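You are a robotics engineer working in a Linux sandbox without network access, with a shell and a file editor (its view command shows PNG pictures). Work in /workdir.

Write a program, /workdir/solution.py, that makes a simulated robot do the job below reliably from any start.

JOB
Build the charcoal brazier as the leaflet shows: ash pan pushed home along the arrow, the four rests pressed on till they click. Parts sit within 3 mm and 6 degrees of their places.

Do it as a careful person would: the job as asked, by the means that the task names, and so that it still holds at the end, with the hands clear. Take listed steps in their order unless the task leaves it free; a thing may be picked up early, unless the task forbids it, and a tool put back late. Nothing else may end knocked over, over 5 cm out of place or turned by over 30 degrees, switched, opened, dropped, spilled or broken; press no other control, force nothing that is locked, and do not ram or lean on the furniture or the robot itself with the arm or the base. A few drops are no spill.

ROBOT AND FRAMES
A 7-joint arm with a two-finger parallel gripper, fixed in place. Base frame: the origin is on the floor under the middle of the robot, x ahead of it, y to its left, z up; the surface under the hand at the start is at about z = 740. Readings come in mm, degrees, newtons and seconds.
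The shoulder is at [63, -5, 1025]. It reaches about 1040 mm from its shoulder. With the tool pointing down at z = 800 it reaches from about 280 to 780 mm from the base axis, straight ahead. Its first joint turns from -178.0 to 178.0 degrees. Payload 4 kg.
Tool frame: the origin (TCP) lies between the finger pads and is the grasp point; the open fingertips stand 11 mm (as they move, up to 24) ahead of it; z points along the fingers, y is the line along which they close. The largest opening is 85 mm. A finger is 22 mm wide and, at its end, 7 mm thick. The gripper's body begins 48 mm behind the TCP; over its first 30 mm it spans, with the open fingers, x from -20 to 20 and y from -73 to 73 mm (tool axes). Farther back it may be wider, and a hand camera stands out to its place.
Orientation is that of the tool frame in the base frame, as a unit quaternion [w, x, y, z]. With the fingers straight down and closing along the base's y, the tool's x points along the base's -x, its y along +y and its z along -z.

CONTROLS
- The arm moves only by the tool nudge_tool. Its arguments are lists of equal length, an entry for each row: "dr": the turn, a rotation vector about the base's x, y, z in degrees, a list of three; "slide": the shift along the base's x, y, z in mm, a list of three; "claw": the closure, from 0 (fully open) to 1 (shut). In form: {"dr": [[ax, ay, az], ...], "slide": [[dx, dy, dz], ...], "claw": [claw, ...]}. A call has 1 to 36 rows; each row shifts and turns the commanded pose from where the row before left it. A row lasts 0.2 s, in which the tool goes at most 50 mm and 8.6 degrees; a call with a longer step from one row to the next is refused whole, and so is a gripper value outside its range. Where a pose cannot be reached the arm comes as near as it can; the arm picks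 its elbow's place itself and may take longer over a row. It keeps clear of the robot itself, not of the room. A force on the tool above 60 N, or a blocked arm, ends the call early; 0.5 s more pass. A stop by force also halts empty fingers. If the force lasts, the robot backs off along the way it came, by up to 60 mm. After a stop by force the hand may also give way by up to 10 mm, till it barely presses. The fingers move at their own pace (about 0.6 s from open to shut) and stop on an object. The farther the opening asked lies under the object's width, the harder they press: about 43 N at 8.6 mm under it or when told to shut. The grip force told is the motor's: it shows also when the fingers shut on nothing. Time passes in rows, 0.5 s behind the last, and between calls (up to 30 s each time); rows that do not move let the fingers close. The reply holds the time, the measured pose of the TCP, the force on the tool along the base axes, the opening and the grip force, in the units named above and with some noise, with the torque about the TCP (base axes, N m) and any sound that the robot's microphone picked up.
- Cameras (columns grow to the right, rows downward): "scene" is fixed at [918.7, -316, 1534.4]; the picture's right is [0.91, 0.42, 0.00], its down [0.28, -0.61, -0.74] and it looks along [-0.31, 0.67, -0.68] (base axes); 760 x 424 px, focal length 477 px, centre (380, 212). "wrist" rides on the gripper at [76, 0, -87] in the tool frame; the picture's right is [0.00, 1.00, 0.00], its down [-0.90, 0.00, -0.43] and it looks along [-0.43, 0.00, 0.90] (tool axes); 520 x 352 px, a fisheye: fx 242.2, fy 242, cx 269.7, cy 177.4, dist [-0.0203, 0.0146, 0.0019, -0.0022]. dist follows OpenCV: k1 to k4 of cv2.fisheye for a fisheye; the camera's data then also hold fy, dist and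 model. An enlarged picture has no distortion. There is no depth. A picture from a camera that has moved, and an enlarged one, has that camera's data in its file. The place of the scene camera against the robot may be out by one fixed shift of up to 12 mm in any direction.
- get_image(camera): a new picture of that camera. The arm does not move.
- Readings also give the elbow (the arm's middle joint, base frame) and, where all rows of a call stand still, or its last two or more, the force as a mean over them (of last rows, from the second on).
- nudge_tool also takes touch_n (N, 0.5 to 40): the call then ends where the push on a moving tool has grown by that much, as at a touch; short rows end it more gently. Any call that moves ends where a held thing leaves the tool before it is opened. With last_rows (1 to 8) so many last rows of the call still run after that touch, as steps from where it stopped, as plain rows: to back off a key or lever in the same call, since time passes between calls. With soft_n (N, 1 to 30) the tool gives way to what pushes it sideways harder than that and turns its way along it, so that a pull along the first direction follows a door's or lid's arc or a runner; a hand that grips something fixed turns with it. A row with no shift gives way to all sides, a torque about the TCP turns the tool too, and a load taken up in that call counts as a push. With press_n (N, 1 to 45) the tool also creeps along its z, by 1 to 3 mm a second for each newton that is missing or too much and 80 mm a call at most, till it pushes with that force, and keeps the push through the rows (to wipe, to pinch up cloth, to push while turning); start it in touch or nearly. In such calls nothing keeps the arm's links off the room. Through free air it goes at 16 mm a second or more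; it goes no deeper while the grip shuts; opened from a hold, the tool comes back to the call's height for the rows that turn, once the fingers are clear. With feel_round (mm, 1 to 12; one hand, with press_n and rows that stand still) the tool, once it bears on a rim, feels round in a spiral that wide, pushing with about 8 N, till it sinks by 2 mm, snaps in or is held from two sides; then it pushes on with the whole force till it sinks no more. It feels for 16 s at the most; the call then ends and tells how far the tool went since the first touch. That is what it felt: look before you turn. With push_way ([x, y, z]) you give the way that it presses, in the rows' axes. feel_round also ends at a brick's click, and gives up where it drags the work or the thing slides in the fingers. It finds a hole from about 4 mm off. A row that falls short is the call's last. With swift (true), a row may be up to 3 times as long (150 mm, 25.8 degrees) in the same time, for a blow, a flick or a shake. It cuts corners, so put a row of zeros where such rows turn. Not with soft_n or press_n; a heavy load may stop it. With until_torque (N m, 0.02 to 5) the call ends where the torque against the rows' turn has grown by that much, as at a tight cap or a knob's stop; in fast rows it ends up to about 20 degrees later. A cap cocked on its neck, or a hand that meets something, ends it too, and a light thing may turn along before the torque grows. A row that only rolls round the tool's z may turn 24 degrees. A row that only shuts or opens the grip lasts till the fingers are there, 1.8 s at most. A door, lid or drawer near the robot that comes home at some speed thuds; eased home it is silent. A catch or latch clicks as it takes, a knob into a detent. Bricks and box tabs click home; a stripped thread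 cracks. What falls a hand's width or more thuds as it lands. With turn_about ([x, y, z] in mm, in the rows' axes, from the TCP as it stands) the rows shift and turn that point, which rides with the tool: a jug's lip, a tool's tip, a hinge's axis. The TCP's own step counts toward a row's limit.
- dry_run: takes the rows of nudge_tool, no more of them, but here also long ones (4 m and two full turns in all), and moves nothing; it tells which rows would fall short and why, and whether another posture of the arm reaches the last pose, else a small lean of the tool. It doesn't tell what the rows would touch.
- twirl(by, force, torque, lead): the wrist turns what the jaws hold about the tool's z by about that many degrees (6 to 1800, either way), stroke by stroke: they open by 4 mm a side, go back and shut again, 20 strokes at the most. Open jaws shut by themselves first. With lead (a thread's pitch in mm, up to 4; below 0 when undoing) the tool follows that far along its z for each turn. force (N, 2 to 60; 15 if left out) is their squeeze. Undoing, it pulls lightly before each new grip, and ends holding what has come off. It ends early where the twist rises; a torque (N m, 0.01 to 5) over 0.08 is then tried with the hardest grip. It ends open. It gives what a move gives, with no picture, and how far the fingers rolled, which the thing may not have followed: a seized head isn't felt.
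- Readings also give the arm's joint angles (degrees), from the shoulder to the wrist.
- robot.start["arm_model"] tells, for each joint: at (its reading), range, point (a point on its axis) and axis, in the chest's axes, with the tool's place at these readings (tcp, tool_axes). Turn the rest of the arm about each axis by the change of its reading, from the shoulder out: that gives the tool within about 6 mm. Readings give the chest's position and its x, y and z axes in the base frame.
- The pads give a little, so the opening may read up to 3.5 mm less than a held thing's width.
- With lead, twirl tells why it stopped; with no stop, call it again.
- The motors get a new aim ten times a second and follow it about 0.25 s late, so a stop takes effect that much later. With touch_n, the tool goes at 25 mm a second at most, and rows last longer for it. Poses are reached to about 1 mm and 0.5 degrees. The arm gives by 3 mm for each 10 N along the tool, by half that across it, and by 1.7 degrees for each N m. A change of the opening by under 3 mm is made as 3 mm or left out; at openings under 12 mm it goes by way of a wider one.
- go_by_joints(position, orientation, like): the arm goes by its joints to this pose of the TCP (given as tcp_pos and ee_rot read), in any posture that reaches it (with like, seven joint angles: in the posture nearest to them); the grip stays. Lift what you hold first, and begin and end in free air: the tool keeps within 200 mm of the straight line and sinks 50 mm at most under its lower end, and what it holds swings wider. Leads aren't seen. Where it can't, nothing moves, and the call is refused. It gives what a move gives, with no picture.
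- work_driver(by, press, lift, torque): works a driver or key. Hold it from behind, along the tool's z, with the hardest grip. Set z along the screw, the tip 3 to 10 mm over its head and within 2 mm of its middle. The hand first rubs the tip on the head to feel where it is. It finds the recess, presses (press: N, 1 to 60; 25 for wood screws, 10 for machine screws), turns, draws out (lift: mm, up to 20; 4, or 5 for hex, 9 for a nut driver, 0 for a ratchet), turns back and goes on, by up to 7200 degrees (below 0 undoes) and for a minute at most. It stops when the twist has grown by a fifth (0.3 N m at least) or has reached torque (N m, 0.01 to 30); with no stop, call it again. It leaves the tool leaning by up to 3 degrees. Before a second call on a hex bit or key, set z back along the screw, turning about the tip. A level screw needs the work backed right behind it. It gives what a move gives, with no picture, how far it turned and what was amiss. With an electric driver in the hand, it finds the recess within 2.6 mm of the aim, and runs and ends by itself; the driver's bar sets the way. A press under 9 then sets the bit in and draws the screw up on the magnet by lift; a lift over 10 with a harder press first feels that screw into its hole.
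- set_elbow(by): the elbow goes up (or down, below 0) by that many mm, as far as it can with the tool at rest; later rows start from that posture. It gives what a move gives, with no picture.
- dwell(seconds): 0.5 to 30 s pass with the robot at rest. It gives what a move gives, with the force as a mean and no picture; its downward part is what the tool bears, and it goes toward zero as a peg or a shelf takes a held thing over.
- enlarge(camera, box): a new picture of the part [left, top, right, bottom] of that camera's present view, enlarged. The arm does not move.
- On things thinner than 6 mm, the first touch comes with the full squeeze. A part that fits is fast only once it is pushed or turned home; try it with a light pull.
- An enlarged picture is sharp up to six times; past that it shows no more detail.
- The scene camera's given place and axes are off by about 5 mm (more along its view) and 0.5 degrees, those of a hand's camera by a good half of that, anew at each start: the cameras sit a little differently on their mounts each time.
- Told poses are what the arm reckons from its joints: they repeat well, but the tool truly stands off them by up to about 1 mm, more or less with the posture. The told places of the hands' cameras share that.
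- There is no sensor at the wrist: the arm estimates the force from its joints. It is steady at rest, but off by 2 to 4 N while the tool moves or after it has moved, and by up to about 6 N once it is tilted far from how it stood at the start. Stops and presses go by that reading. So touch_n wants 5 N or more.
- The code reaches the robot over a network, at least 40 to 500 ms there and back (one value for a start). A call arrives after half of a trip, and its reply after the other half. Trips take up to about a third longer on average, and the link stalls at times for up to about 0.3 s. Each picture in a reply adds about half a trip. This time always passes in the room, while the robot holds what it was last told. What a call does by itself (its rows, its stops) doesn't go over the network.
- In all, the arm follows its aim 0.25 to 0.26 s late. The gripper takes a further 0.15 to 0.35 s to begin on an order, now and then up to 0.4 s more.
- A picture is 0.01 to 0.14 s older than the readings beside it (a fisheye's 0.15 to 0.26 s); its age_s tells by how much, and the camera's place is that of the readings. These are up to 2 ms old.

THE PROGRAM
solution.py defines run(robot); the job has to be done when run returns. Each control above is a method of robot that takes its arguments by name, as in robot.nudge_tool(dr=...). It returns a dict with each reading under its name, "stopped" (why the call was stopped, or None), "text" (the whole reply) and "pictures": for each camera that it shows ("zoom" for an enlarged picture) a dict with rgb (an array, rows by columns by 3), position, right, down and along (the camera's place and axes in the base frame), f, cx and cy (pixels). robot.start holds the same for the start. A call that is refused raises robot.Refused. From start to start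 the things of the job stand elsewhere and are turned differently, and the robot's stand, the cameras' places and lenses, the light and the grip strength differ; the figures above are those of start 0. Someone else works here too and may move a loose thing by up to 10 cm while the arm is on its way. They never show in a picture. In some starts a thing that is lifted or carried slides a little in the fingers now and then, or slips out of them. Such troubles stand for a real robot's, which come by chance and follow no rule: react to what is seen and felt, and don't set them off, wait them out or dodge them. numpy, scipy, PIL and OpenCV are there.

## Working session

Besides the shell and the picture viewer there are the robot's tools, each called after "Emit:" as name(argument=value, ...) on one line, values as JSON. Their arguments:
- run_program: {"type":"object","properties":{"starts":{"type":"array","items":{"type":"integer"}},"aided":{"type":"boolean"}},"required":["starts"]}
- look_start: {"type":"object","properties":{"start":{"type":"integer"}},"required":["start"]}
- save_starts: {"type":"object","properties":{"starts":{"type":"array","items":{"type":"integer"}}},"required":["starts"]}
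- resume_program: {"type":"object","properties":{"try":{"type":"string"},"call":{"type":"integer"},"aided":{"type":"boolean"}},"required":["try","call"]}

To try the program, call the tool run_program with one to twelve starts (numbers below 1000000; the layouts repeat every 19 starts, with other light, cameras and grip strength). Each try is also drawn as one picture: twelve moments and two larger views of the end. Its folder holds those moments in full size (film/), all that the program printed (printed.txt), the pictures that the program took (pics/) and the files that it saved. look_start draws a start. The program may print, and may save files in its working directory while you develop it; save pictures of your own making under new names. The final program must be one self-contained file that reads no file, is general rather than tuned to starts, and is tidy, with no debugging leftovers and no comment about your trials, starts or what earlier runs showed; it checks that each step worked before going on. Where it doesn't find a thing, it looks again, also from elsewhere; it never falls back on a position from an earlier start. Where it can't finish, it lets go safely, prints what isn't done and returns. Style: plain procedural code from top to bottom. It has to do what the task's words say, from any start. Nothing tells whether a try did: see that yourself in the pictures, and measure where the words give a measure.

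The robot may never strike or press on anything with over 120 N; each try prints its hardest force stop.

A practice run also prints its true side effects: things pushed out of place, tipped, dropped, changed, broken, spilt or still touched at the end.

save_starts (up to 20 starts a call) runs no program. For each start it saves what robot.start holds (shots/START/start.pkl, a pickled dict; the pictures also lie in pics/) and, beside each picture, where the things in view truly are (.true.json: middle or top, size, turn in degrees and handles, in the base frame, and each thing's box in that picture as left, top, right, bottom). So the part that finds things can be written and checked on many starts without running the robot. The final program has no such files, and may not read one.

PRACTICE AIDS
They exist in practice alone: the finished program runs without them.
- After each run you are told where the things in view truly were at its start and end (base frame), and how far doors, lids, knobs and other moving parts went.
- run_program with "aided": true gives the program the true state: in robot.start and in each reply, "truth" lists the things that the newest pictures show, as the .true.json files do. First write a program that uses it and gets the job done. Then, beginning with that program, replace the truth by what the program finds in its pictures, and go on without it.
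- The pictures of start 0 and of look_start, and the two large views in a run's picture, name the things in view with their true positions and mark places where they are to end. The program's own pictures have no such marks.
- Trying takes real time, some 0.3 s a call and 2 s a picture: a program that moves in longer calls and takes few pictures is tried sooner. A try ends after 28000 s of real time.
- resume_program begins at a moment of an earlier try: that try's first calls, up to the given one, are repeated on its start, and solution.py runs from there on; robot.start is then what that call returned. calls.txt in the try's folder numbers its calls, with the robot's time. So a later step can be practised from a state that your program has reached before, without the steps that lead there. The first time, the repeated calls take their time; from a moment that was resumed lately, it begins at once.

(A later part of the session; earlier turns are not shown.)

```bash
cd /workdir; cat dev/p0_*.py dev/p1_*.py dev/p2_*.py
```

```text
"""Builds the charcoal brazier in the order of its leaflet.

The hand camera finds the parts by their edges and colours. Each part is looked at before it is
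gripped, measured again in the fingers, lowered into its place with a force guard, and checked there.
Lengths are in mm and angles in degrees. A part's origin lies under its middle; the frame's arrow
points along its +y.
"""
from functools import lru_cache
from itertools import product
from types import SimpleNamespace

import cv2
import numpy as np
from scipy.spatial import ConvexHull
from scipy.spatial.transform import Rotation

TABLE = 740.0
SHOULDER = np.array([60.0, 0.0, 1025.0])
WRIST = 309.5       # from the TCP back to the wrist joint
UPPER_ARM, FOREARM = 421.0, 314.0
REACH = 715.0       # from the shoulder to the wrist joint
ROW_TIME = 0.2
GRID = 3.0          # cell of the top views that are searched for parts
WHOLE_TABLE = (520, 170), (740, 980)    # middle and half size of the area that is searched

S = SimpleNamespace()   # what is known about the robot and the things on the table


class Thing(SimpleNamespace):
    """A thing on the table. No two are the same, even if they look it."""
    __eq__, __ne__, __hash__ = object.__eq__, object.__ne__, object.__hash__


class Trouble(Exception):
    """A step has not gone as planned."""


# ---------------------------------------------------------------- poses (4 x 4 matrices, mm and degrees)

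def unit(v):
    v = np.asarray(v, float)
    return v / (np.linalg.norm(v, axis=-1, keepdims=True) + 1e-12)


def pose(p=(0, 0, 0), turn=(0, 0, 0)):
    T = np.eye(4)
    T[:3, :3] = Rotation.from_rotvec(np.asarray(turn, float), degrees=True).as_matrix()
    T[:3, 3] = p
    return T


def flat(x, y, z, yaw=0.0):
    return pose((x, y, z), (0, 0, yaw))


def from_axes(p, x, y, z):
    T = np.eye(4)
    T[:3] = np.column_stack([x, y, z, p])
    return T


def inv(T):
    return np.linalg.inv(T)


def put(T, p):
    return np.asarray(p, float) @ T[:3, :3].T + T[:3, 3]


def shifted(T, d):
    T = T.copy()
    T[:3, 3] += d
    return T


def raised(T, height):
    return shifted(T, (0, 0, height))


def turn_of(T):
    return Rotation.from_matrix(T[:3, :3]).as_rotvec(degrees=True)


def yaw_of(T):
    return np.degrees(np.arctan2(T[1, 0] - T[0, 1], T[0, 0] + T[1, 1]))


def tilt_of(T):
    return np.degrees(np.arccos(np.clip(T[2, 2], -1, 1)))


def apart(A, B):
    """Distance and angle between two poses."""
    D = inv(A) @ B
    return np.linalg.norm(D[:3, 3]), np.linalg.norm(turn_of(D))


def wrap(a, period=360.0):
    return (a + period / 2) % period - period / 2


def heading(a):
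    return np.array([np.cos(np.radians(a)), np.sin(np.radians(a)), 0.0])


def bearing(v):
    return np.degrees(np.arctan2(v[..., 1], v[..., 0]))


def ramp(v, zero, one):
    return np.clip((v - zero) / (one - zero), 0, 1)


# ---------------------------------------------------------------- shapes: edges to match, colours, convex solids

def box(xs, ys, zs):
    return np.array([(x, y, z) for x in xs for y in ys for z in zs], float)


def rect(xs, ys, z):
    return np.array([(xs[0], ys[0], z), (xs[1], ys[0], z), (xs[1], ys[1], z), (xs[0], ys[1], z)], float)


def square(half, z):
    return rect((-half, half), (-half, half), z)


def circle(centre, r, axis=2, n=16):
    a = np.arange(n) * 2 * np.pi / n
    return np.asarray(centre, float) + r * np.roll(np.c_[np.cos(a), np.sin(a), 0 * a], axis + 1, 1)


def along(a, b, step):
    """Points spread evenly between a and b."""
    a, b = np.asarray(a, float), np.asarray(b, float)
    n = max(1, int(np.linalg.norm(b - a) / step + 0.4))
    return a + (b - a) * (np.arange(n)[:, None] + 0.5) / n


def around(corners, step):
    return np.vstack([along(a, b, step) for a, b in zip(corners, np.roll(corners, -1, 0))])


def shape():
    none = np.zeros((0, 3))
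    return SimpleNamespace(points=none, ways=none, radii=np.zeros(0), paints=[], solids=[], hulls=[], skin=none)


def add_edge(m, points, ways, radius=0.0):
    m.points = np.vstack([m.points, points])
    m.ways = np.vstack([m.ways, np.broadcast_to(unit(ways), points.shape)])
    m.radii = np.r_[m.radii, np.broadcast_to(radius, len(points))]


def add_line(m, corners, step=4.0):
    for a, b in zip(corners, corners[1:]):
        add_edge(m, along(a, b, step), np.subtract(b, a))


def add_loop(m, corners, step=4.0):
    add_line(m, [*corners, corners[0]], step)


def add_ring(m, centre, r, axis=2, n=16):
    points = circle(centre, r, axis, n)
    add_edge(m, points, np.cross(np.eye(3)[axis], points - centre))


def add_skin(m, points):
    m.skin = np.vstack([m.skin, points])
    m.low, m.high = m.skin.min(0), m.skin.max(0)
    m.bounds, m.middle = box(*zip(m.low, m.high)), (m.low + m.high) / 2


def add_solid(m, *corners):
    """Adds the corners' hull as planes, and points along its edges as the shape's skin."""
    corners = np.vstack(corners).astype(float)
    hull = ConvexHull(corners)
    m.solids.append(np.unique(hull.equations.round(4), axis=0))
    m.hulls.append(corners)
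    skin = [corners]
    for face, (ends, others) in enumerate(zip(hull.simplices, hull.neighbors)):
        for k, other in enumerate(others):
            a, b = corners[np.delete(ends, k)]
            if other > face and np.linalg.norm(a - b) > 12 and hull.equations[face, :3] @ hull.equations[other, :3] < 0.99:
                skin.append(along(a, b, 10))
    add_skin(m, np.vstack(skin))


def add_rod(m, a, b, r, step=2.0):
    for side in (-r, r):
        add_edge(m, along(a, b, step), np.subtract(b, a), side)
    axis = int(np.argmax(abs(np.subtract(b, a))))
    add_solid(m, circle(a, r, axis, 8), circle(b, r, axis, 8))


def add_slab(m, xs, ys, zs, step=4.0):
    for z in zs:
        add_loop(m, rect(xs, ys, z), step)
    add_solid(m, box(xs, ys, zs))


def add_paint(m, what, weight, points):
    """Marks points that show a colour (or, for a number, an edge at that angle); a weight below 0 means they don't."""
    m.paints.append((what, weight, np.asarray(points, float)))


def add_shape(m, part, T):
    add_edge(m, put(T, part.points), part.ways @ T[:3, :3].T, part.radii)
    m.solids += [planes @ inv(T) for planes in part.solids]
    m.hulls += [put(T, corners) for corners in part.hulls]
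    add_skin(m, put(T, part.skin))


def cover(points, eye, solids):
    """How far along its way to the eye each point last comes out of a solid, from 0 (it meets none) to 1."""
    last = np.zeros(len(points))
    for planes in solids:
        a = points @ planes[:, :3].T + planes[:, 3] + 0.25
        b = planes[:, :3] @ eye + planes[:, 3] + 0.25
        t = a / np.where(abs(a - b) < 1e-9, 1e-9, a - b)
        enter = np.where(a > 0, t, 0).max(1)
        leave = np.where(b > 0, t, 1).min(1)
        last = np.maximum(last, leave * ((enter < leave) & ~((a > 0) & (b > 0)).any(1)))
    return last


def hidden(points, eye, m, T):
    """Which points have a shape at a pose between them and the eye."""
    return cover(put(inv(T), points), put(inv(T), eye), m.solids) > 0


def touching(a, A, b, B, margin):
    """Whether shape a at pose A and shape b at pose B come within about margin of each other."""
    pairs = (a, b, inv(B) @ A), (b, a, inv(A) @ B)
    for m, other, D in pairs:
        bounds = put(D, m.bounds)
        if (bounds.min(0) > other.high + margin).any() or (bounds.max(0) < other.low - margin).any():
            return False
    for m, other, D in pairs:
        points = put(D, m.skin)
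        points = points[((points > other.low - margin) & (points < other.high + margin)).all(1)]
        if len(points) and any(((points @ planes[:, :3].T + planes[:, 3]).max(1) < margin).any() for planes in other.solids):
            return True
    return False


# ---------------------------------------------------------------- the things of the job

QUARTERS = [flat(0, 0, 0, a) for a in (0, 90, 180, 270)]
LEANS = (0, 12, -12, 24, -24, 36, -36)
SLOTS = [flat(0, y, 8) for y in (-60, -20, 20, 60)]
ON_ITS_SIDE = pose((-11, 0, 13), (0, 90, 0))    # the pose of a rest in the axes of a toppled one
ON_ITS_FACE = pose((0, 45, 1), (90, 0, 0))      # the pose of a panel that lies flat, with its middle at the origin
UPSIDE_DOWN = pose((0, 0, 90), (0, 180, 0))     # a wall looks the same like this


def pin_shape():
    m = shape()
    add_rod(m, (0, 0, 110), (0, 0, 122), 3, 1.5)
    add_ring(m, (0, 0, 122.5), 3, 2, 12)
    add_ring(m, (0, 0, 126), 1.4, 2, 10)
    return m


def frame_shape():
    m = shape()
    add_slab(m, (-90, 90), (-90, 90), (12, 18), 5)
    add_loop(m, [(0, -23, 18), (21, -57, 18), (0, -46, 18), (-21, -57, 18)], 2.5)
    add_loop(m, rect((-51, 51), (50, 54), 30))
    for x in (-51.3, -45.3, 45.3, 51.3):
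        add_line(m, [(x, -45, 24), (x, 48, 24)])
    for R in QUARTERS:
        add_shape(m, pin_shape(), R @ flat(75, 75, 0))
        add_solid(m, put(R, box((69, 81), (69, 81), (0, 102))), put(R, box((72, 78), (72, 78), (108,))))
        add_solid(m, put(R, box((61, 69), (71, 79), (18, 108))))
        add_solid(m, put(R, box((71, 79), (61, 69), (18, 108))))
        for x, y in ((81, 69), (81, 81), (69, 81)):
            add_line(m, put(R, [(x, y, 25), (x, y, 100)]), 7)
    add_paint(m, "yellow", 0.5, [(0, -34, 18), (0, -40, 18), (-7, -43, 18), (7, -43, 18)])
    add_paint(m, "dark", 0.3, np.vstack([box((-28, 0, 28), (-10, 10, 30), (18,)), around(square(78, 18), 32)]))
    return m


def panel_shape(front=False):
    """A panel as it shows from above."""
    m = shape()
    for y in (-1, 1):
        add_line(m, [(-68, y, 4), (-68, y, 86), (-64, y, 90), (64, y, 90), (68, y, 86), (68, y, 4)], 3)
    for x, z in ((-68, 86), (-64, 90), (64, 90), (68, 86), (-68, 4), (68, 4)):
        add_line(m, [(x, -0.6, z), (x, 0.6, z)], 0.3)
    add_solid(m, box((-68, 68), (-1, 1), (31 if front else 4, 86)), box((-64, 64), (-1, 1), (31 if front else 0, 90)))
    for x in (-1, 1) if front else ():
        add_solid(m, box((47 * x, 68 * x), (-1, 1), (4, 31)), box((47 * x, 64 * x), (-1, 1), (0,)))
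    return m


def face_shape(front):
    """A panel as it shows from the side."""
    m = shape()
    half = [(64, 0, 90), (68, 0, 86), (68, 0, 4), (64, 0, 0)] + [(47, 0, 0), (47, 0, 31)] * front
    add_loop(m, half + [(-x, y, z) for x, y, z in half[::-1]], 3)
    for x in range(-48, 49, 16) if front else (0,):
        add_ring(m, *(((x, 0, 62.5), 3.7, 1, 8) if front else ((x, 0, 45), 7, 1, 16)))
    add_paint(m, *(("red", 0.3) if front else ("pale", 0.1)), box((-56, -38, 38, 56), (0,), (42, 78)))
    add_skin(m, m.points)
    return m


def rack_shape(full):
    m = shape()
    add_slab(m, (-78, 78), (-74.3, 74.3), (0, 28))
    for slot in SLOTS:
        for x, y, z in box((-74, 74), (-1.85, 1.85), (20,)):
            add_line(m, put(slot, [(x - 4, y, z), (x + 4, y, z)]), 2)
        if full:
            add_shape(m, panel_shape(), slot @ pose(turn=(-1.3 * np.sign(slot[1, 3]), 0, 0)))
    add_paint(m, "wood", -0.3, box((-72, -40, 0, 40, 72), (-68, -40, 0, 40, 68), (28,)))
    add_paint(m, "dark", -0.3, box((-72, 72), (-68, -40, 0, 40, 68), (28,)))
    add_paint(m, "wood", 0.3, around(square(100, 0), 40))
    add_paint(m, "red", 0.4, box((-50, -20, 20, 50), (-62, 62), (78,)))
    return m


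def pan_shape():
    m = shape()
    for z in (0, 24):
        add_line(m, [(-44, -48, z), (-44, 76.5, z), (44, 76.5, z), (44, -48, z)])
    add_solid(m, box((-44, 44), (-48, 76.5), (0, 24)))
    add_slab(m, (-53, 53), (-51.7, -49), (0, 35))
    for x in (-53, 53):
        add_line(m, [(x, -51.7, 0), (x, -51.7, 35)])
    add_rod(m, (0, -62, 19), (0, -74, 19), 12)
    add_ring(m, (0, -76.5, 19), 11, 1)
    add_paint(m, "pale", 0.4, box((-25, 0, 25), (-28, 0, 28, 56), (12,)))
    add_paint(m, "wood", -0.15, box((-5, 5), (-63, -70), (27,)))
    add_paint(m, "pale", -0.3, around(rect((-62, 62), (-64, 94), 12), 40))
    add_paint(m, 90, 0.2, box((-12, 12), (-62, -67, -72), (19,)))
    return m


def bowl_shape():
    m = shape()
    for half, z in ((88, 52), (88, 49), (62, 52), (31, 3)):
        add_loop(m, square(half, z))
    for R in QUARTERS:
        add_ring(m, put(R, (75, 75, 52)), 4.3, 2, 12)
        add_solid(m, put(R, box((62, 88), (-88, 88), (49, 52))))
        add_solid(m, put(R, box((62, 65), (-62, 62), (49,))), put(R, box((39, 42), (-39, 39), (0,))))
    for R in QUARTERS[::2]:
        add_loop(m, put(R, rect((84, 88), (-22, 22), 70)), 2)
        add_solid(m, put(R, box((84, 88), (-22, 22), (52, 70))))
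        for x, y, z in put(R, rect((84, 88), (-22, 22), 52)):
            add_line(m, [(x, y, z), (x, y, 70)], 3)
    add_paint(m, "dark", 0.4, np.vstack([around(square(76, 52), 30), around(square(50, 28), 33)]))
    add_paint(m, "dark", -0.3, around(square(108, 52), 36))
    return m


def grate_shape():
    m = shape()
    add_slab(m, (-38, 38), (-38, 38), (0, 6), 2.5)
    for k in range(-3, 3):
        add_loop(m, rect((11.7 * k + 3, 11.7 * k + 8.7), (-32, 32), 6), 7)
    add_rod(m, (0, 0, 8), (0, 0, 32), 8, 3)
    add_ring(m, (0, 0, 32), 8, 2, 40)
    add_paint(m, "wood", -0.3, box((-30, -10, 10, 30), (-30, -10, 10, 30), (6,)))
    add_paint(m, "wood", 0.3, around(square(52, 0), 26))
    return m


def rest_shape():
    m = shape()
    for r, z, n in ((13, 0, 32), (12.9, 21.3, 40), (4.9, 21.3, 14), (5, 27.6, 16), (2.3, 30.7, 8)):
        add_ring(m, (0, 0, z), r, 2, n)
    add_rod(m, (0, 0, 0), (0, 0, 21.2), 12.9, 4)
    add_rod(m, (0, 0, 21.3), (0, 0, 27.5), 4.9, 3)
    add_paint(m, "yellow", 1.5, circle((0, 0, 22), 7, 2, 12))
    add_paint(m, "yellow", -1.5, circle((0, 0, 22), 18, 2, 16))
    add_paint(m, "wood", 0.3, circle((0, 0, 0), 32, 2, 16))
    return m


def toppled_rest_shape():
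    m = shape()
    add_shape(m, rest_shape(), ON_ITS_SIDE)
    add_ring(m, (4.6, 0, 13), 13, 0, 40)
    add_paint(m, "yellow", 1.5, circle((0, 0, 24), 7, 2, 12))
    add_paint(m, "yellow", -1.5, circle((0, 0, 18), 20, 2, 16))
    add_paint(m, "wood", 0.3, circle((0, 0, 0), 36, 2, 16))
    return m


def griddle_shape():
    m = shape()
    for r, z in ((99, 0), (99, 12), (97, 12)):
        add_ring(m, (0, 0, z), r, 2, 80)
    add_solid(m, circle((0, 0, 0), 99, 2, 32), circle((0, 0, 12), 99, 2, 32))
    for x in (-1, 1):
        add_rod(m, (97.3 * x, -17, 36.3), (97.3 * x, 17, 36.3), 3, 1.5)
        for y in (-22, 22):
            add_rod(m, (94.3 * x, y, 14), (96.7 * x, y, 31), 3)
    add_paint(m, "dark", 0.4, np.vstack([circle((0, 0, 6), r, 2, 12) for r in (20, 55, 85)]))
    add_paint(m, "dark", -0.3, circle((0, 0, 6), 116, 2, 20))
    add_paint(m, "pale", 0.2, box((-97.3, 97.3), (-15, -5, 5, 15), (36,)))
    return m


def leaflet_shape():
    m = shape()
    add_loop(m, [(-210, -96, 2), (210, -96, 2), (210, 38, 265), (-210, 38, 265)], 8)
    add_solid(m, box((-210, 210), (-96, 96), (0,)), box((-210, 210), (38,), (265,)))
    slope = [(0, -96 + 0.506 * z, z) for z in (12, 48, 96, 144)]
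    add_paint(m, "pale", 0.5, [np.add(p, (x, 0, 0)) for p in slope for x in (-202, -120, -40, 40, 120, 202)])
    add_paint(m, "pale", -0.3, [np.add(p, (x, 0, 0)) for p in slope[:3] for x in (-220, 220)])
    add_paint(m, "wood", 0.3, along((-210, -108, 0), (210, -108, 0), 40))
    return m


@lru_cache(None)
def finger_shape(gap):
    """The fingers and their links in the tool's axes, for an opening in whole mm."""
    m = shape()
    g, tip = gap / 2, fingertip(gap)
    for s in (-1, 1):
        add_solid(m, box((-11, 11), (s * g, s * (g + 7)), (tip - 38, tip)))
        add_solid(m, box((-8, 8), (s * (g + 7), s * (g + 12)), (tip - 6,)),
                  box((-13.5, 13.5), (s * (g + 1), s * (g + 24)), (tip - 38, tip - 54)))
        add_solid(m, box((-19.5, 19.5), (s * g, s * (g + 18)), (tip - 46,)), box((-19.5, 19.5), (s * 6, s * 22), (-85,)))
        add_solid(m, box((-13.5, 13.5), (s * (g + 12), s * (g + 30)), (tip - 40, tip - 54)),
                  box((-13.5, 13.5), (s * 52, s * (68 + gap / 12)), (-62, -85)))
    add_solid(m, box((-20, 20), (-30, 30), (-48, -80)))
    return m


@lru_cache(None)
def hand_shape(gap):
    """The fingers with the gripper's body, the camera and the wrist."""
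    m = shape()
    add_shape(m, finger_shape(gap), np.eye(4))
    add_solid(m, box((-38, 38), (-42, 42), (-78, -150)))
    add_solid(m, box((64, 96), (-14, 14), (-80, -115)))
    add_solid(m, box((30, 75), (-48, 48), (-140, -180)))
    add_solid(m, circle((0, 0, -150), 48, 2, 8), circle((0, 0, -WRIST - 50), 48, 2, 8))
    return m


def fingertip(gap):
    """How far the fingertips stand ahead of the TCP."""
    return 24 - 13 * (min(gap, 85) / 85) ** 2.2


PIN = pin_shape()
SHAPES = {"frame": frame_shape(), "rack": rack_shape(False), "wall": panel_shape(), "front": panel_shape(True),
          "pan": pan_shape(), "bowl": bowl_shape(), "grate": grate_shape(), "rest": rest_shape(),
          "toppled rest": toppled_rest_shape(), "griddle": griddle_shape(), "leaflet": leaflet_shape()}
FACES = {"wall": face_shape(False), "front": face_shape(True)}
RESTS = ("rest", "toppled rest")
# The least turn after which a thing looks the same (0: any turn).
PERIOD = {"frame": 360, "rack": 180, "wall": 180, "front": 180, "pan": 360, "bowl": 180, "grate": 180,
          "rest": 0, "toppled rest": 360, "griddle": 180, "leaflet": 360}
# What it takes to believe in a thing: the score of its search, and the share of its edges that show.
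LEAST_SCORE = {"frame": 0.3, "rack": 0.4, "pan": 0.7, "bowl": 0.6, "grate": 0.7, "rest": 0.8, "toppled rest": 0.8,
               "griddle": 0.7, "leaflet": 0.7}
LEAST_SHARE = {"frame": 0.35, "rack": 0.25, "wall": 0.25, "front": 0.25, "pan": 0.35, "bowl": 0.35, "grate": 0.35,
               "rest": 0.45, "toppled rest": 0.45, "griddle": 0.35, "leaflet": 0.1}

# The leaflet's steps: each part with its place on the frame.
STEPS = [("wall", flat(0, 75, 18)), ("wall", flat(-75, 0, 18, 90)), ("wall", flat(75, 0, 18, 90)),
         ("front", flat(0, -75, 18)), ("pan", flat(0, -27, 18)), ("bowl", flat(0, 0, 60)), ("grate", flat(0, 0, 63)),
         *[("rest", R @ flat(75, 75, 112)) for R in QUARTERS], ("griddle", flat(0, 0, 134))]
# The pan is carried from the first of these places to the last, and pushed from there by its knob.
PAN_WAY = [flat(0, y, 21) for y in (-162, -120, -79)]


def tool_at(p, yaw, lean=0.0):
    """Tool pose with the camera's side towards yaw and the fingers down, leaning towards that side."""
    return flat(*p, yaw) @ pose(turn=(0, -lean, 0)) @ np.diag([1.0, -1.0, -1.0, 1.0])


def pinches(p, floor, yaws, width, opening, copies=QUARTERS[:1], leans=LEANS, lifts=True, roll=0.0, cost=0.0):
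    """Grips round the point p of a part, with the fingertips no lower than floor."""
    grips = []
    for R, yaw, lean in product(copies, yaws, leans):
        cos, sin, _ = heading(abs(lean))
        depth = (p[2] - floor - 11 * sin) / cos - fingertip(width)
        T = R @ pose(p, (0, roll, 0)) @ tool_at((0, 0, 0), yaw, lean) @ pose((0, 0, depth))
        grips.append(SimpleNamespace(pose=T, width=width, opening=opening, lean=abs(lean), lifts=lifts,
                                     cost=cost + (lean / 16) ** 2 + 0.4 * (lean < 0)))
    return grips


ANY_WAY = range(0, 360, 30)
# A panel is taken by the middle of its top edge; further along it, or less deeply, only where it has to be.
PANEL_GRIPS = pinches((0, 0, 75), 60, (0, 180), 2, 22) + [
    grip for x, floor, cost in ((0, 64, 4), (25, 64, 4), (-25, 64, 4), (0, 80, 8), (40, 78, 9), (-40, 78, 9))
    for grip in pinches((x, 0, 78), floor, (0, 180), 2, 20, leans=(0, 24, -24, 45, -45) if floor < 70 else (0,), cost=cost)]
GRIPS = {"frame": pinches((75, 71, 97), 85, (0, 180), 20, 44, QUARTERS, lifts=False)
                  + pinches((71, 75, 97), 85, (90, 270), 20, 44, QUARTERS, lifts=False),
         "wall": PANEL_GRIPS,
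         "front": PANEL_GRIPS,
         "pan": [grip for x in (42.7, -42.7)
                 for grip in pinches((x, -22, 16), 6.5, (90, 270), 3, 22, leans=(0, 8, -8, 16, -16, 26, -26))],
         "bowl": pinches((86, 0, 62), 54, (90, 270), 4, 24, QUARTERS[::2])
                 + pinches((86, 0, 62), 54, (0, 180), 44, 62, QUARTERS[::2], (*LEANS, 46, -46), False),
         "grate": pinches((0, 0, 20), 9, ANY_WAY, 16, 38),
         "rest": pinches((0, 0, 13), 3.5, ANY_WAY, 26, 44) + pinches((0, 0, 15), 8, range(5, 360, 10), 26, 36, cost=2),
         "toppled rest": pinches((0, 0, 13), 3, (0, 180), 26, 44) + pinches((3, 0, 13), 3, (180,), 26, 44, leans=(50,))
                         + pinches((0, 0, 0), -4, (0, 180), 26, 38, [pose((0, 0, 13), (a, 0, 0)) for a in (-12, 12)], cost=2),
         "griddle": pinches((96.7, 0, 20), 5.5, (90, 270), 6, 24, QUARTERS[::2], roll=2)
                    + pinches((95.4, 0, 27), 15, (0, 180), 50, 68, QUARTERS[::2], (*LEANS, 46, -46), False)}
# Poses of the shut fingers against the pan's knob.
PUSHES = [tool_at((0, -76.5, 17), 90 * side, lean * side) @ pose((-11 * side, 0, -24))
          for lean in (12, 24, 3) for side in (1, -1)]
```

```bash
cd /workdir; cat dev/p7_*.py | head -420
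```

```text
# ---------------------------------------------------------------- taking, holding and letting go

def grasp(thing, grip):
    """Closes the fingers on a thing. Tells whether it has: it may have been moved since it was seen."""
    S.last_grip, kind, before = grip, thing.kind, thing.pose
    jaws(grip.opening)
    travel(thing.pose @ flat(0, 0, 50) @ grip.pose)
    view = picture(put(thing.pose, 1.3 * SHAPES["rack" if thing.state == "racked" else kind].bounds))
    if thing.state == "loose" and not spot(thing, [view], surroundings(thing, 30)):
        thing.upset = True
        seek(thing)
        return False
    if thing.state != "loose" and not confirm(thing, view):
        thing.lost = thing.pose if thing.state == "astray" else None
        raise Trouble(f"the {kind} is not where it was left")
    distance, angle = apart(before, thing.pose)
    if distance > 10 or angle > 8 or thing.kind != kind:
        return False
    aim(thing.pose @ flat(0, 0, 40) @ grip.pose)
    if feel(thing.pose @ grip.pose) > 3:
        raise Trouble(f"the fingers met something beside the {kind}")
    close_on(thing, grip)
    return True


def close_on(thing, grip):
    jaws(0)
    if not grip.width - min(3.5, 0.6 * grip.width) < S.gap < grip.width + 3:
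        raise Trouble(f"the fingers have not closed on the {thing.kind}")
    S.held, S.width, S.clicked, thing.lost = thing, S.gap, False, None
    S.grip = S.taken = inv(grip.pose)


def gauge(view=None):
    """Measures how the held part sits in the fingers. A panel is seen edge on, so its pitch doesn't show."""
    m, T = SHAPES[S.held.kind], S.tool @ S.taken
    view = view or picture(put(T, m.bounds))
    pitch = 0.15 if S.held.kind in FACES else 1
    slight, far = (1.5, 0.7, 1.5, 1, 2 * pitch, 1), (5, 1, 6, 3, 9 * pitch ** 2, 3)
    results = [fit(m, T, [view], spread, axes=S.tool) for spread in (slight, far)]
    slid = results[1][1] > results[0][1] + 0.1
    T, share = results[slid]
    if share < (0.35 if pitch < 1 else 0.5):
        raise Trouble(f"the {S.held.kind} has slid too far in the fingers")
    S.grip = inv(S.tool) @ T
    S.taken = S.grip if slid else S.taken


def let_go():
    """Opens the fingers and takes them up and off what they held."""
    S.held = None
    jaws(S.last_grip.opening)
    move([tucked(raised(S.tool, 55))], 80)


def set_down(goal):
    """Lowers the held thing to a pose on the table, and lets go of it where it comes to stand."""
    thing, end = S.held, goal @ inv(S.grip)
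    travel(raised(end, 45))
    short = feel(raised(end, -1))
    if thing.kind == "toppled rest" and tilt_of(goal) > 80:
        thing.kind, goal = "rest", goal @ ON_ITS_SIDE
    level = abs(goal[2, 3] - TABLE) + tilt_of(goal) < 0.5
    thing.state, thing.lost = ("loose", None) if level and short < 14 else ("astray", goal)
    set_pose(thing, goal)
    let_go()


def put_in_rack(goal):
    """Stands the held panel in its slot of the rack."""
    panel, stand = S.held, inv(S.rack.pose) @ goal
    travel(overhead(goal @ inv(S.grip)))
    view = picture(put(S.rack.pose, SHAPES["rack"].bounds))
    confirm(S.rack, view)
    gauge()
    for aside in (0, 1.3, -1.3, 2.6, -2.6, 3.9, -3.9):
        end = S.rack.pose @ stand @ flat(0, aside, 0) @ inv(S.grip)
        move([raised(end, 35)], 60)
        if feel(raised(end, -1)) < 14:
            panel.state, panel.pose = "racked", S.rack.pose @ stand
            return let_go()
    raise Trouble(f"the {panel.kind} does not go into the rack")


def carry(thing, plan):
    """Lifts a thing to another place on the table, or a panel into the rack."""
    if grasp(thing, plan.grip):
        move([raised(S.tool, 30)], 60)
        gauge()
        put_in_rack(plan.way[0]) if thing.kind in FACES else set_down(plan.way[0])


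def slide(thing, plan):
    """Grips a thing that is too heavy or too far away to be lifted, and slides it over the table."""
    if not grasp(thing, plan.grip):
        return
    for P in plan.way[::-1]:
        stopped = follow([P @ plan.grip.pose], 25, touch_n=28)
        if stopped or S.gap > S.width + 2.5:    # it has begun to twist out of the fingers
            break
    set_pose(thing, flat(*(S.tool @ S.grip)[:2, 3], TABLE, yaw_of(S.tool @ S.grip)))
    let_go()
    seek(thing)
    if stopped:
        raise Trouble(f"the {thing.kind} does not slide")


def drag(thing, plan):
    """Presses the shut fingers on a fallen part and drags it along."""
    jaws(0)
    travel(raised(plan.tool, 25))
    feel(raised(plan.tool, -25), 10)
    press(12)
    way = plan.shift * min(1, 190 / np.linalg.norm(plan.shift))
    thing.lost = shifted(plan.goal, way - plan.shift)
    follow([shifted(S.tool, way)], 35, press_n=12, push_way=[0, 0, -1])
    lift_off()


def scoop(panel, plan):
    """Gets a finger under an edge of a lying panel, raises that edge, grips it and stands the panel in the rack."""
    S.last_grip, before = plan.grip, panel.pose
    jaws(plan.grip.opening)
    if not confirm(panel, look_from_above(put(before, SHAPES[panel.kind].middle), 110, 300)) or apart(before, panel.pose)[0] > 5:
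        panel.lost = panel.pose
        return
    _, outside, entry, *way = plan.path
    travel(outside)
    aim(outside)
    panel.lost = panel.pose
    if feel(entry, 10) > 3:
        raise Trouble(f"the finger does not get under the {panel.kind}")
    move(way, 30)
    close_on(panel, plan.grip)
    put_in_rack(plan.way[0])


def shift(thing, plan):
    """Moves a thing as planned, once the plan's way is free."""
    if not make_room(plan):
        plan.act(thing, plan)


def make_room(plan):
    """Sets aside a thing that is in the way of a plan. Tells whether there was one."""
    if not plan.blockers:
        return False
    thing = plan.blockers[0]
    sweep = plan.sweep + [(SHAPES["pan"], [S.frame.pose @ P for P in PAN_WAY])] * (len(plan.sweep) == 2)
    review(thing.pose[:3, 3], thing)
    aside = plan_elsewhere(thing, lambda T: not any(touching(SHAPES[thing.kind], T, m, P, 38) for m, poses in sweep for P in poses))
    if aside.blockers:
        raise Trouble(f"the {thing.kind} can't be set aside")
    shift(thing, aside)
    return True


# ---------------------------------------------------------------- putting parts on the frame

def lookout(top):
    """A tool pose near top from which the brazier shows well past the held part."""
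    m = brazier()
    points = put(S.frame.pose, m.points[::4])
    options = []
    for d in [np.zeros(3)] + [r * heading(a) for r in (90, 170) for a in range(0, 360, 45)]:
        T = tucked(shifted(top, d))
        shown = share_in_view(points, T, [(m, S.frame.pose), (SHAPES[S.held.kind], T @ S.grip)])
        options.append((min(shown, 0.25) - np.linalg.norm(d) / 2500, T))
    return max(options, key=lambda option: option[0])[1]


def measure_frame(place):
    """Brings the held part near a place on the frame, and measures where the frame stands."""
    for _ in range(3):
        travel(lookout(overhead(S.frame.pose @ place @ inv(S.grip))))
        if confirm(S.frame, picture(put(S.frame.pose, brazier().bounds))):
            return
        seek(S.frame)
    raise Trouble("the frame can't be made out")


def line_up(place):
    """Brings the held part over a place on the frame, measuring both. Gives the tool's pose with the part there."""
    measure_frame(place)
    travel(overhead(S.frame.pose @ place @ inv(S.grip)))
    gauge()
    goal = S.frame.pose @ place @ inv(S.grip)
    entry = raised(goal, max(25, 136 - place[2, 3]))
    if strain([entry, goal]) == np.inf or in_the_way(hand_shape(round(S.gap)), [entry, goal], others(), 0):
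        raise Trouble(f"the {S.held.kind} sits badly in the fingers")
    aim(entry)
    return goal


def lower_in(site):
    """Lowers a panel, the bowl, the grate or the griddle into its place. Tells whether it went all the way."""
    goal = line_up(site)
    if S.held.kind == "grate" and feel(raised(goal, 18)) < 3:   # nothing centres it, so it is measured again close up
        view = picture(put(S.frame.pose @ flat(0, 0, 60), SHAPES["bowl"].bounds))
        gauge(view)
        confirm(S.frame, view)
        goal = S.frame.pose @ site @ inv(S.grip)
        aim(raised(goal, 18))
    return feel(raised(goal, -3)) < 7


def find_pin(site):
    """Measures the held rest and its pin in one picture. Gives the tool's pose with the rest on the pin."""
    goal = S.frame.pose @ site @ inv(S.grip)
    travel(tucked(overhead(shifted(goal, -30 * heading(bearing(goal[:3, 0]))))))
    pin = raised(S.frame.pose @ site, -site[2, 3])
    view = picture(np.vstack([put(S.tool @ S.grip, SHAPES["rest"].bounds), put(pin, 1.05 * PIN.bounds)]))
    gauge(view)
    steps = np.arange(-3, 4, 1.5)
    results = [fit(PIN, shifted(pin, d), [view], (0.7, 0.7, 0, 0, 0, 0), blinds=[(SHAPES["rest"], S.tool @ S.grip)])
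               for d in box(steps, steps, (0,))]
    seen, share = max(results, key=lambda result: result[1] - 0.03 * apart(pin, result[0])[0])
    return raised(seen if share > 0.5 else pin, site[2, 3]) @ inv(S.grip)


def press_on(site):
    """Sets a rest on its pin and presses it. Tells whether it is on the pin."""
    measure_frame(site)
    goal = find_pin(site)
    aim(raised(goal, 30))
    if 7 < feel(goal) < 19:     # it stands on the pin's tip
        press(30, feel_round=4)
    if way_left(goal)[2] > -7 and not S.clicked:
        press(34)
    return way_left(goal)[2] > -7


def push_down(rest):
    """Presses on the top of a rest that has slid in the fingers instead of clicking."""
    jaws(0)
    on_top = shifted(S.tool, put(rest.pose, (0, 0, 31)) - put(S.tool, (0, 0, fingertip(0))))
    aim(raised(on_top, 14))
    if feel(raised(on_top, -1)) < 9:
        press(45)
    move([raised(S.tool, 30)], 80)


def slide_in(site):
    """Slides the pan through the front till the fingers are near it. Tells whether it got so far."""
    if feel(line_up(PAN_WAY[0])) > 3:
        raise Trouble("something is in the pan's way")
    gauge()
    first, last = (S.frame.pose @ P @ inv(S.grip) for P in (PAN_WAY[0], PAN_WAY[-1]))
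    aim(first)
    if feel(last, 9) > 4:
        move([first], 60)
        return False
    feel(raised(last, -4))
    return True


def push_home(pan, site):
    """Pushes the pan by its knob along the arrow."""
    push = next((P for P in PUSHES if push_fits(P, S.frame.pose, others(pan))), None)
    if push is None:
        raise Trouble("the pan's knob can't be reached")
    out = (inv(S.frame.pose) @ pan.pose)[1, 3] - site[1, 3]
    start, end = (S.frame.pose @ site @ flat(0, y, 0) @ push for y in (out - 9, 3))
    jaws(0)
    travel(raised(start, 40))
    if feel(start) > 3:
        raise Trouble("something is behind the pan's knob")
    feel(end, 10)
    move([S.tool @ inv(push) @ flat(0, -12, 0) @ push], 40)
    pan.pose = S.frame.pose @ site


def sits(part, site):
    """Looks at a part that was put on the frame, and tells whether it is at its site."""
    for _ in range(3):
        view = look_from_above(put(S.frame.pose, (0, -95, 0) if part.kind == "pan" else 0.5 * site[:3, 3]), 150, 330)
        if confirm(S.frame, view):
            break
        seek(S.frame)
    spread = (2, 2, 1.5, 1, 1, 2 * bool(PERIOD[part.kind]))
    T, share = fit(SHAPES[part.kind], part.pose, [view], spread, blinds=blinds(part))
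    if share > 0.35:
        part.pose = T
    distance, angle = apart(S.frame.pose @ site, T)
    return share > 0.35 and distance < {"grate": 2, "pan": 2.6}.get(part.kind, 4) + 0.4 * part.tries and angle < 5


def fetch(kind, site):
    """Takes the handiest part of a kind. Gives its site, or None if something else had to be done first."""
    sites = alike(kind, site)
    ways = [way_to(kind, s, S.frame.pose) for s in sites]

    def effort(part, T):
        plan = best_plan(part, T, ways)
        return plan.cost if plan else np.inf

    def handy(T):
        plan = best_plan(part, shifted(T, 10 * heading(bearing(T[:3, 3] - SHOULDER))), ways)
        return plan and not plan.blockers

    def takeable(T):
        return effort(part, T) < np.inf or (kind == "wall" and effort(part, T @ UPSIDE_DOWN) < np.inf)

    parts = [t for t in S.things if t.kind == kind and t.state != "built"]
    for t in parts:
        if kind == "wall" and t.upset and effort(t, t.pose @ UPSIDE_DOWN) < effort(t, t.pose):
            t.pose = t.pose @ UPSIDE_DOWN
    part = min(parts, key=lambda t: min(effort(t, t.pose), 1000) - 100 * (t.state == "astray"))
    if kind == "pan":
        review(put(S.frame.pose, PAN_WAY[0][:3, 3]))
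    if part.state == "loose":
        review(part.pose[:3, 3], part)
    if part.kind != kind:
        return None
    plan = best_plan(part, part.pose, ways)
    if not plan and part.state == "racked":
        raise Trouble(f"the {kind} can't be brought to the frame")
    if not plan:
        shift(part, plan_rerack(part, takeable) if kind in FACES else plan_elsewhere(part, handy))
    elif not make_room(plan) and grasp(part, plan.grip):
        move([raised(S.tool, 30)], 60)
        gauge()
        return next(s for s, way in zip(sites, ways) if way is plan.way)
    return None


def landed(kind, site):
    """A part that has fallen into its site, or a pan that only needs pushing; and that site, turned as the part is."""
    for part, turned in product(S.things, alike(kind, site)):
        if (part.kind, part.state) == (kind, "astray") and (part.upset or kind == "pan"):
            off = inv(S.frame.pose @ turned) @ part.pose
            off[1, 3] -= np.clip(off[1, 3], -75, 0) * (kind == "pan")
            if np.linalg.norm(off[:3, 3]) < 7 and np.linalg.norm(turn_of(off)) < (18 if kind == "rest" else 6):
                return part, turned
    return None, site


def install(kind, site):
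    """One attempt at a step of the leaflet, or at what has to come first. Tells whether the step is done."""
    straighten()
    for thing in S.things:
        if thing.lost is not None:
            find_fallen(thing)
    if not built() and not workable(S.frame.pose):
        review(S.frame.pose[:3, 3], S.frame)
        shift(S.frame, plan_frame())
        return False
    rest = next((t for t in S.things if t.kind == "toppled rest"), None)
    if rest and kind == "rest":
        shift(rest, plan_righting(rest, rest.pose) or plan_elsewhere(rest, lambda T: plan_righting(rest, T)))
        return False
    S.clicked = False
    part, site = landed(kind, site)
    if not part:
        site = fetch(kind, site)
        if site is None:
            return False
        seat = {"pan": slide_in, "rest": press_on}.get(kind, lower_in)
        if not any(seat(site) for _ in range(3)):
            raise Trouble(f"the {kind} does not go into its place")
        part = S.held
        part.pose, part.state = S.tool @ S.grip if kind == "pan" else S.frame.pose @ site, "astray"
        let_go()
    if kind == "pan":
        push_home(part, site)
    if kind == "rest" and not S.clicked:
        push_down(part)
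    if (kind == "rest" and S.clicked) or sits(part, site):
        part.state, part.site, part.pose = "built", site, S.frame.pose @ site
    part.tries, part.upset = part.tries + 1, False
    return part.state == "built"


def recover():
    """Puts back what is held, and takes the open hand up."""
    if S.held and S.held.kind in FACES:
        put_in_rack(min(stands(S.held), key=lambda T: strain([T @ inv(S.grip)]) + 9 * (T @ inv(S.grip))[2, 2]))
    elif S.held:
        set_down(S.held.pose)
    elif S.last_grip and S.gap < S.last_grip.opening - 4:
        jaws(S.last_grip.opening)
    rise()


def persist(kind, site):
    """Repeats a step of the leaflet till it is done, recovering from trouble on the way."""
    troubles = []
    for _ in range(30):
        try:
            if troubles and troubles[-1]:
                recover()
            if install(kind, site):
                return
            troubles.append(None)
        except (Trouble, S.robot.Refused) as trouble:
            print("Trying again:", trouble)
            troubles.append(trouble)
            if S.last_grip:
                S.last_grip.cost += 0.5     # another grip may do better
            if sum(map(bool, troubles)) == 10:
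                raise
    raise Trouble("it did not work out")


def run(robot):
    S.robot, S.claw, S.last_grip, S.clicked = robot, 1.0, None, False
    S.things, S.frame, S.rack, S.held = [], None, None, None
    note(robot.start)
    S.lens = robot.start["pictures"]["wrist"]
    S.home, S.mount = S.tool, mount_of(S.lens, S.tool)
    try:
        take_stock()
        for kind, site in STEPS:
            persist(kind, site)
        print("The brazier is built.")
    except (Trouble, robot.Refused) as trouble:
        print(f"Stopped: {trouble}. Not done:", ", ".join(kind for kind, _ in STEPS[len(built()):]))
    try:
        recover()
    except (Trouble, robot.Refused) as trouble:
```

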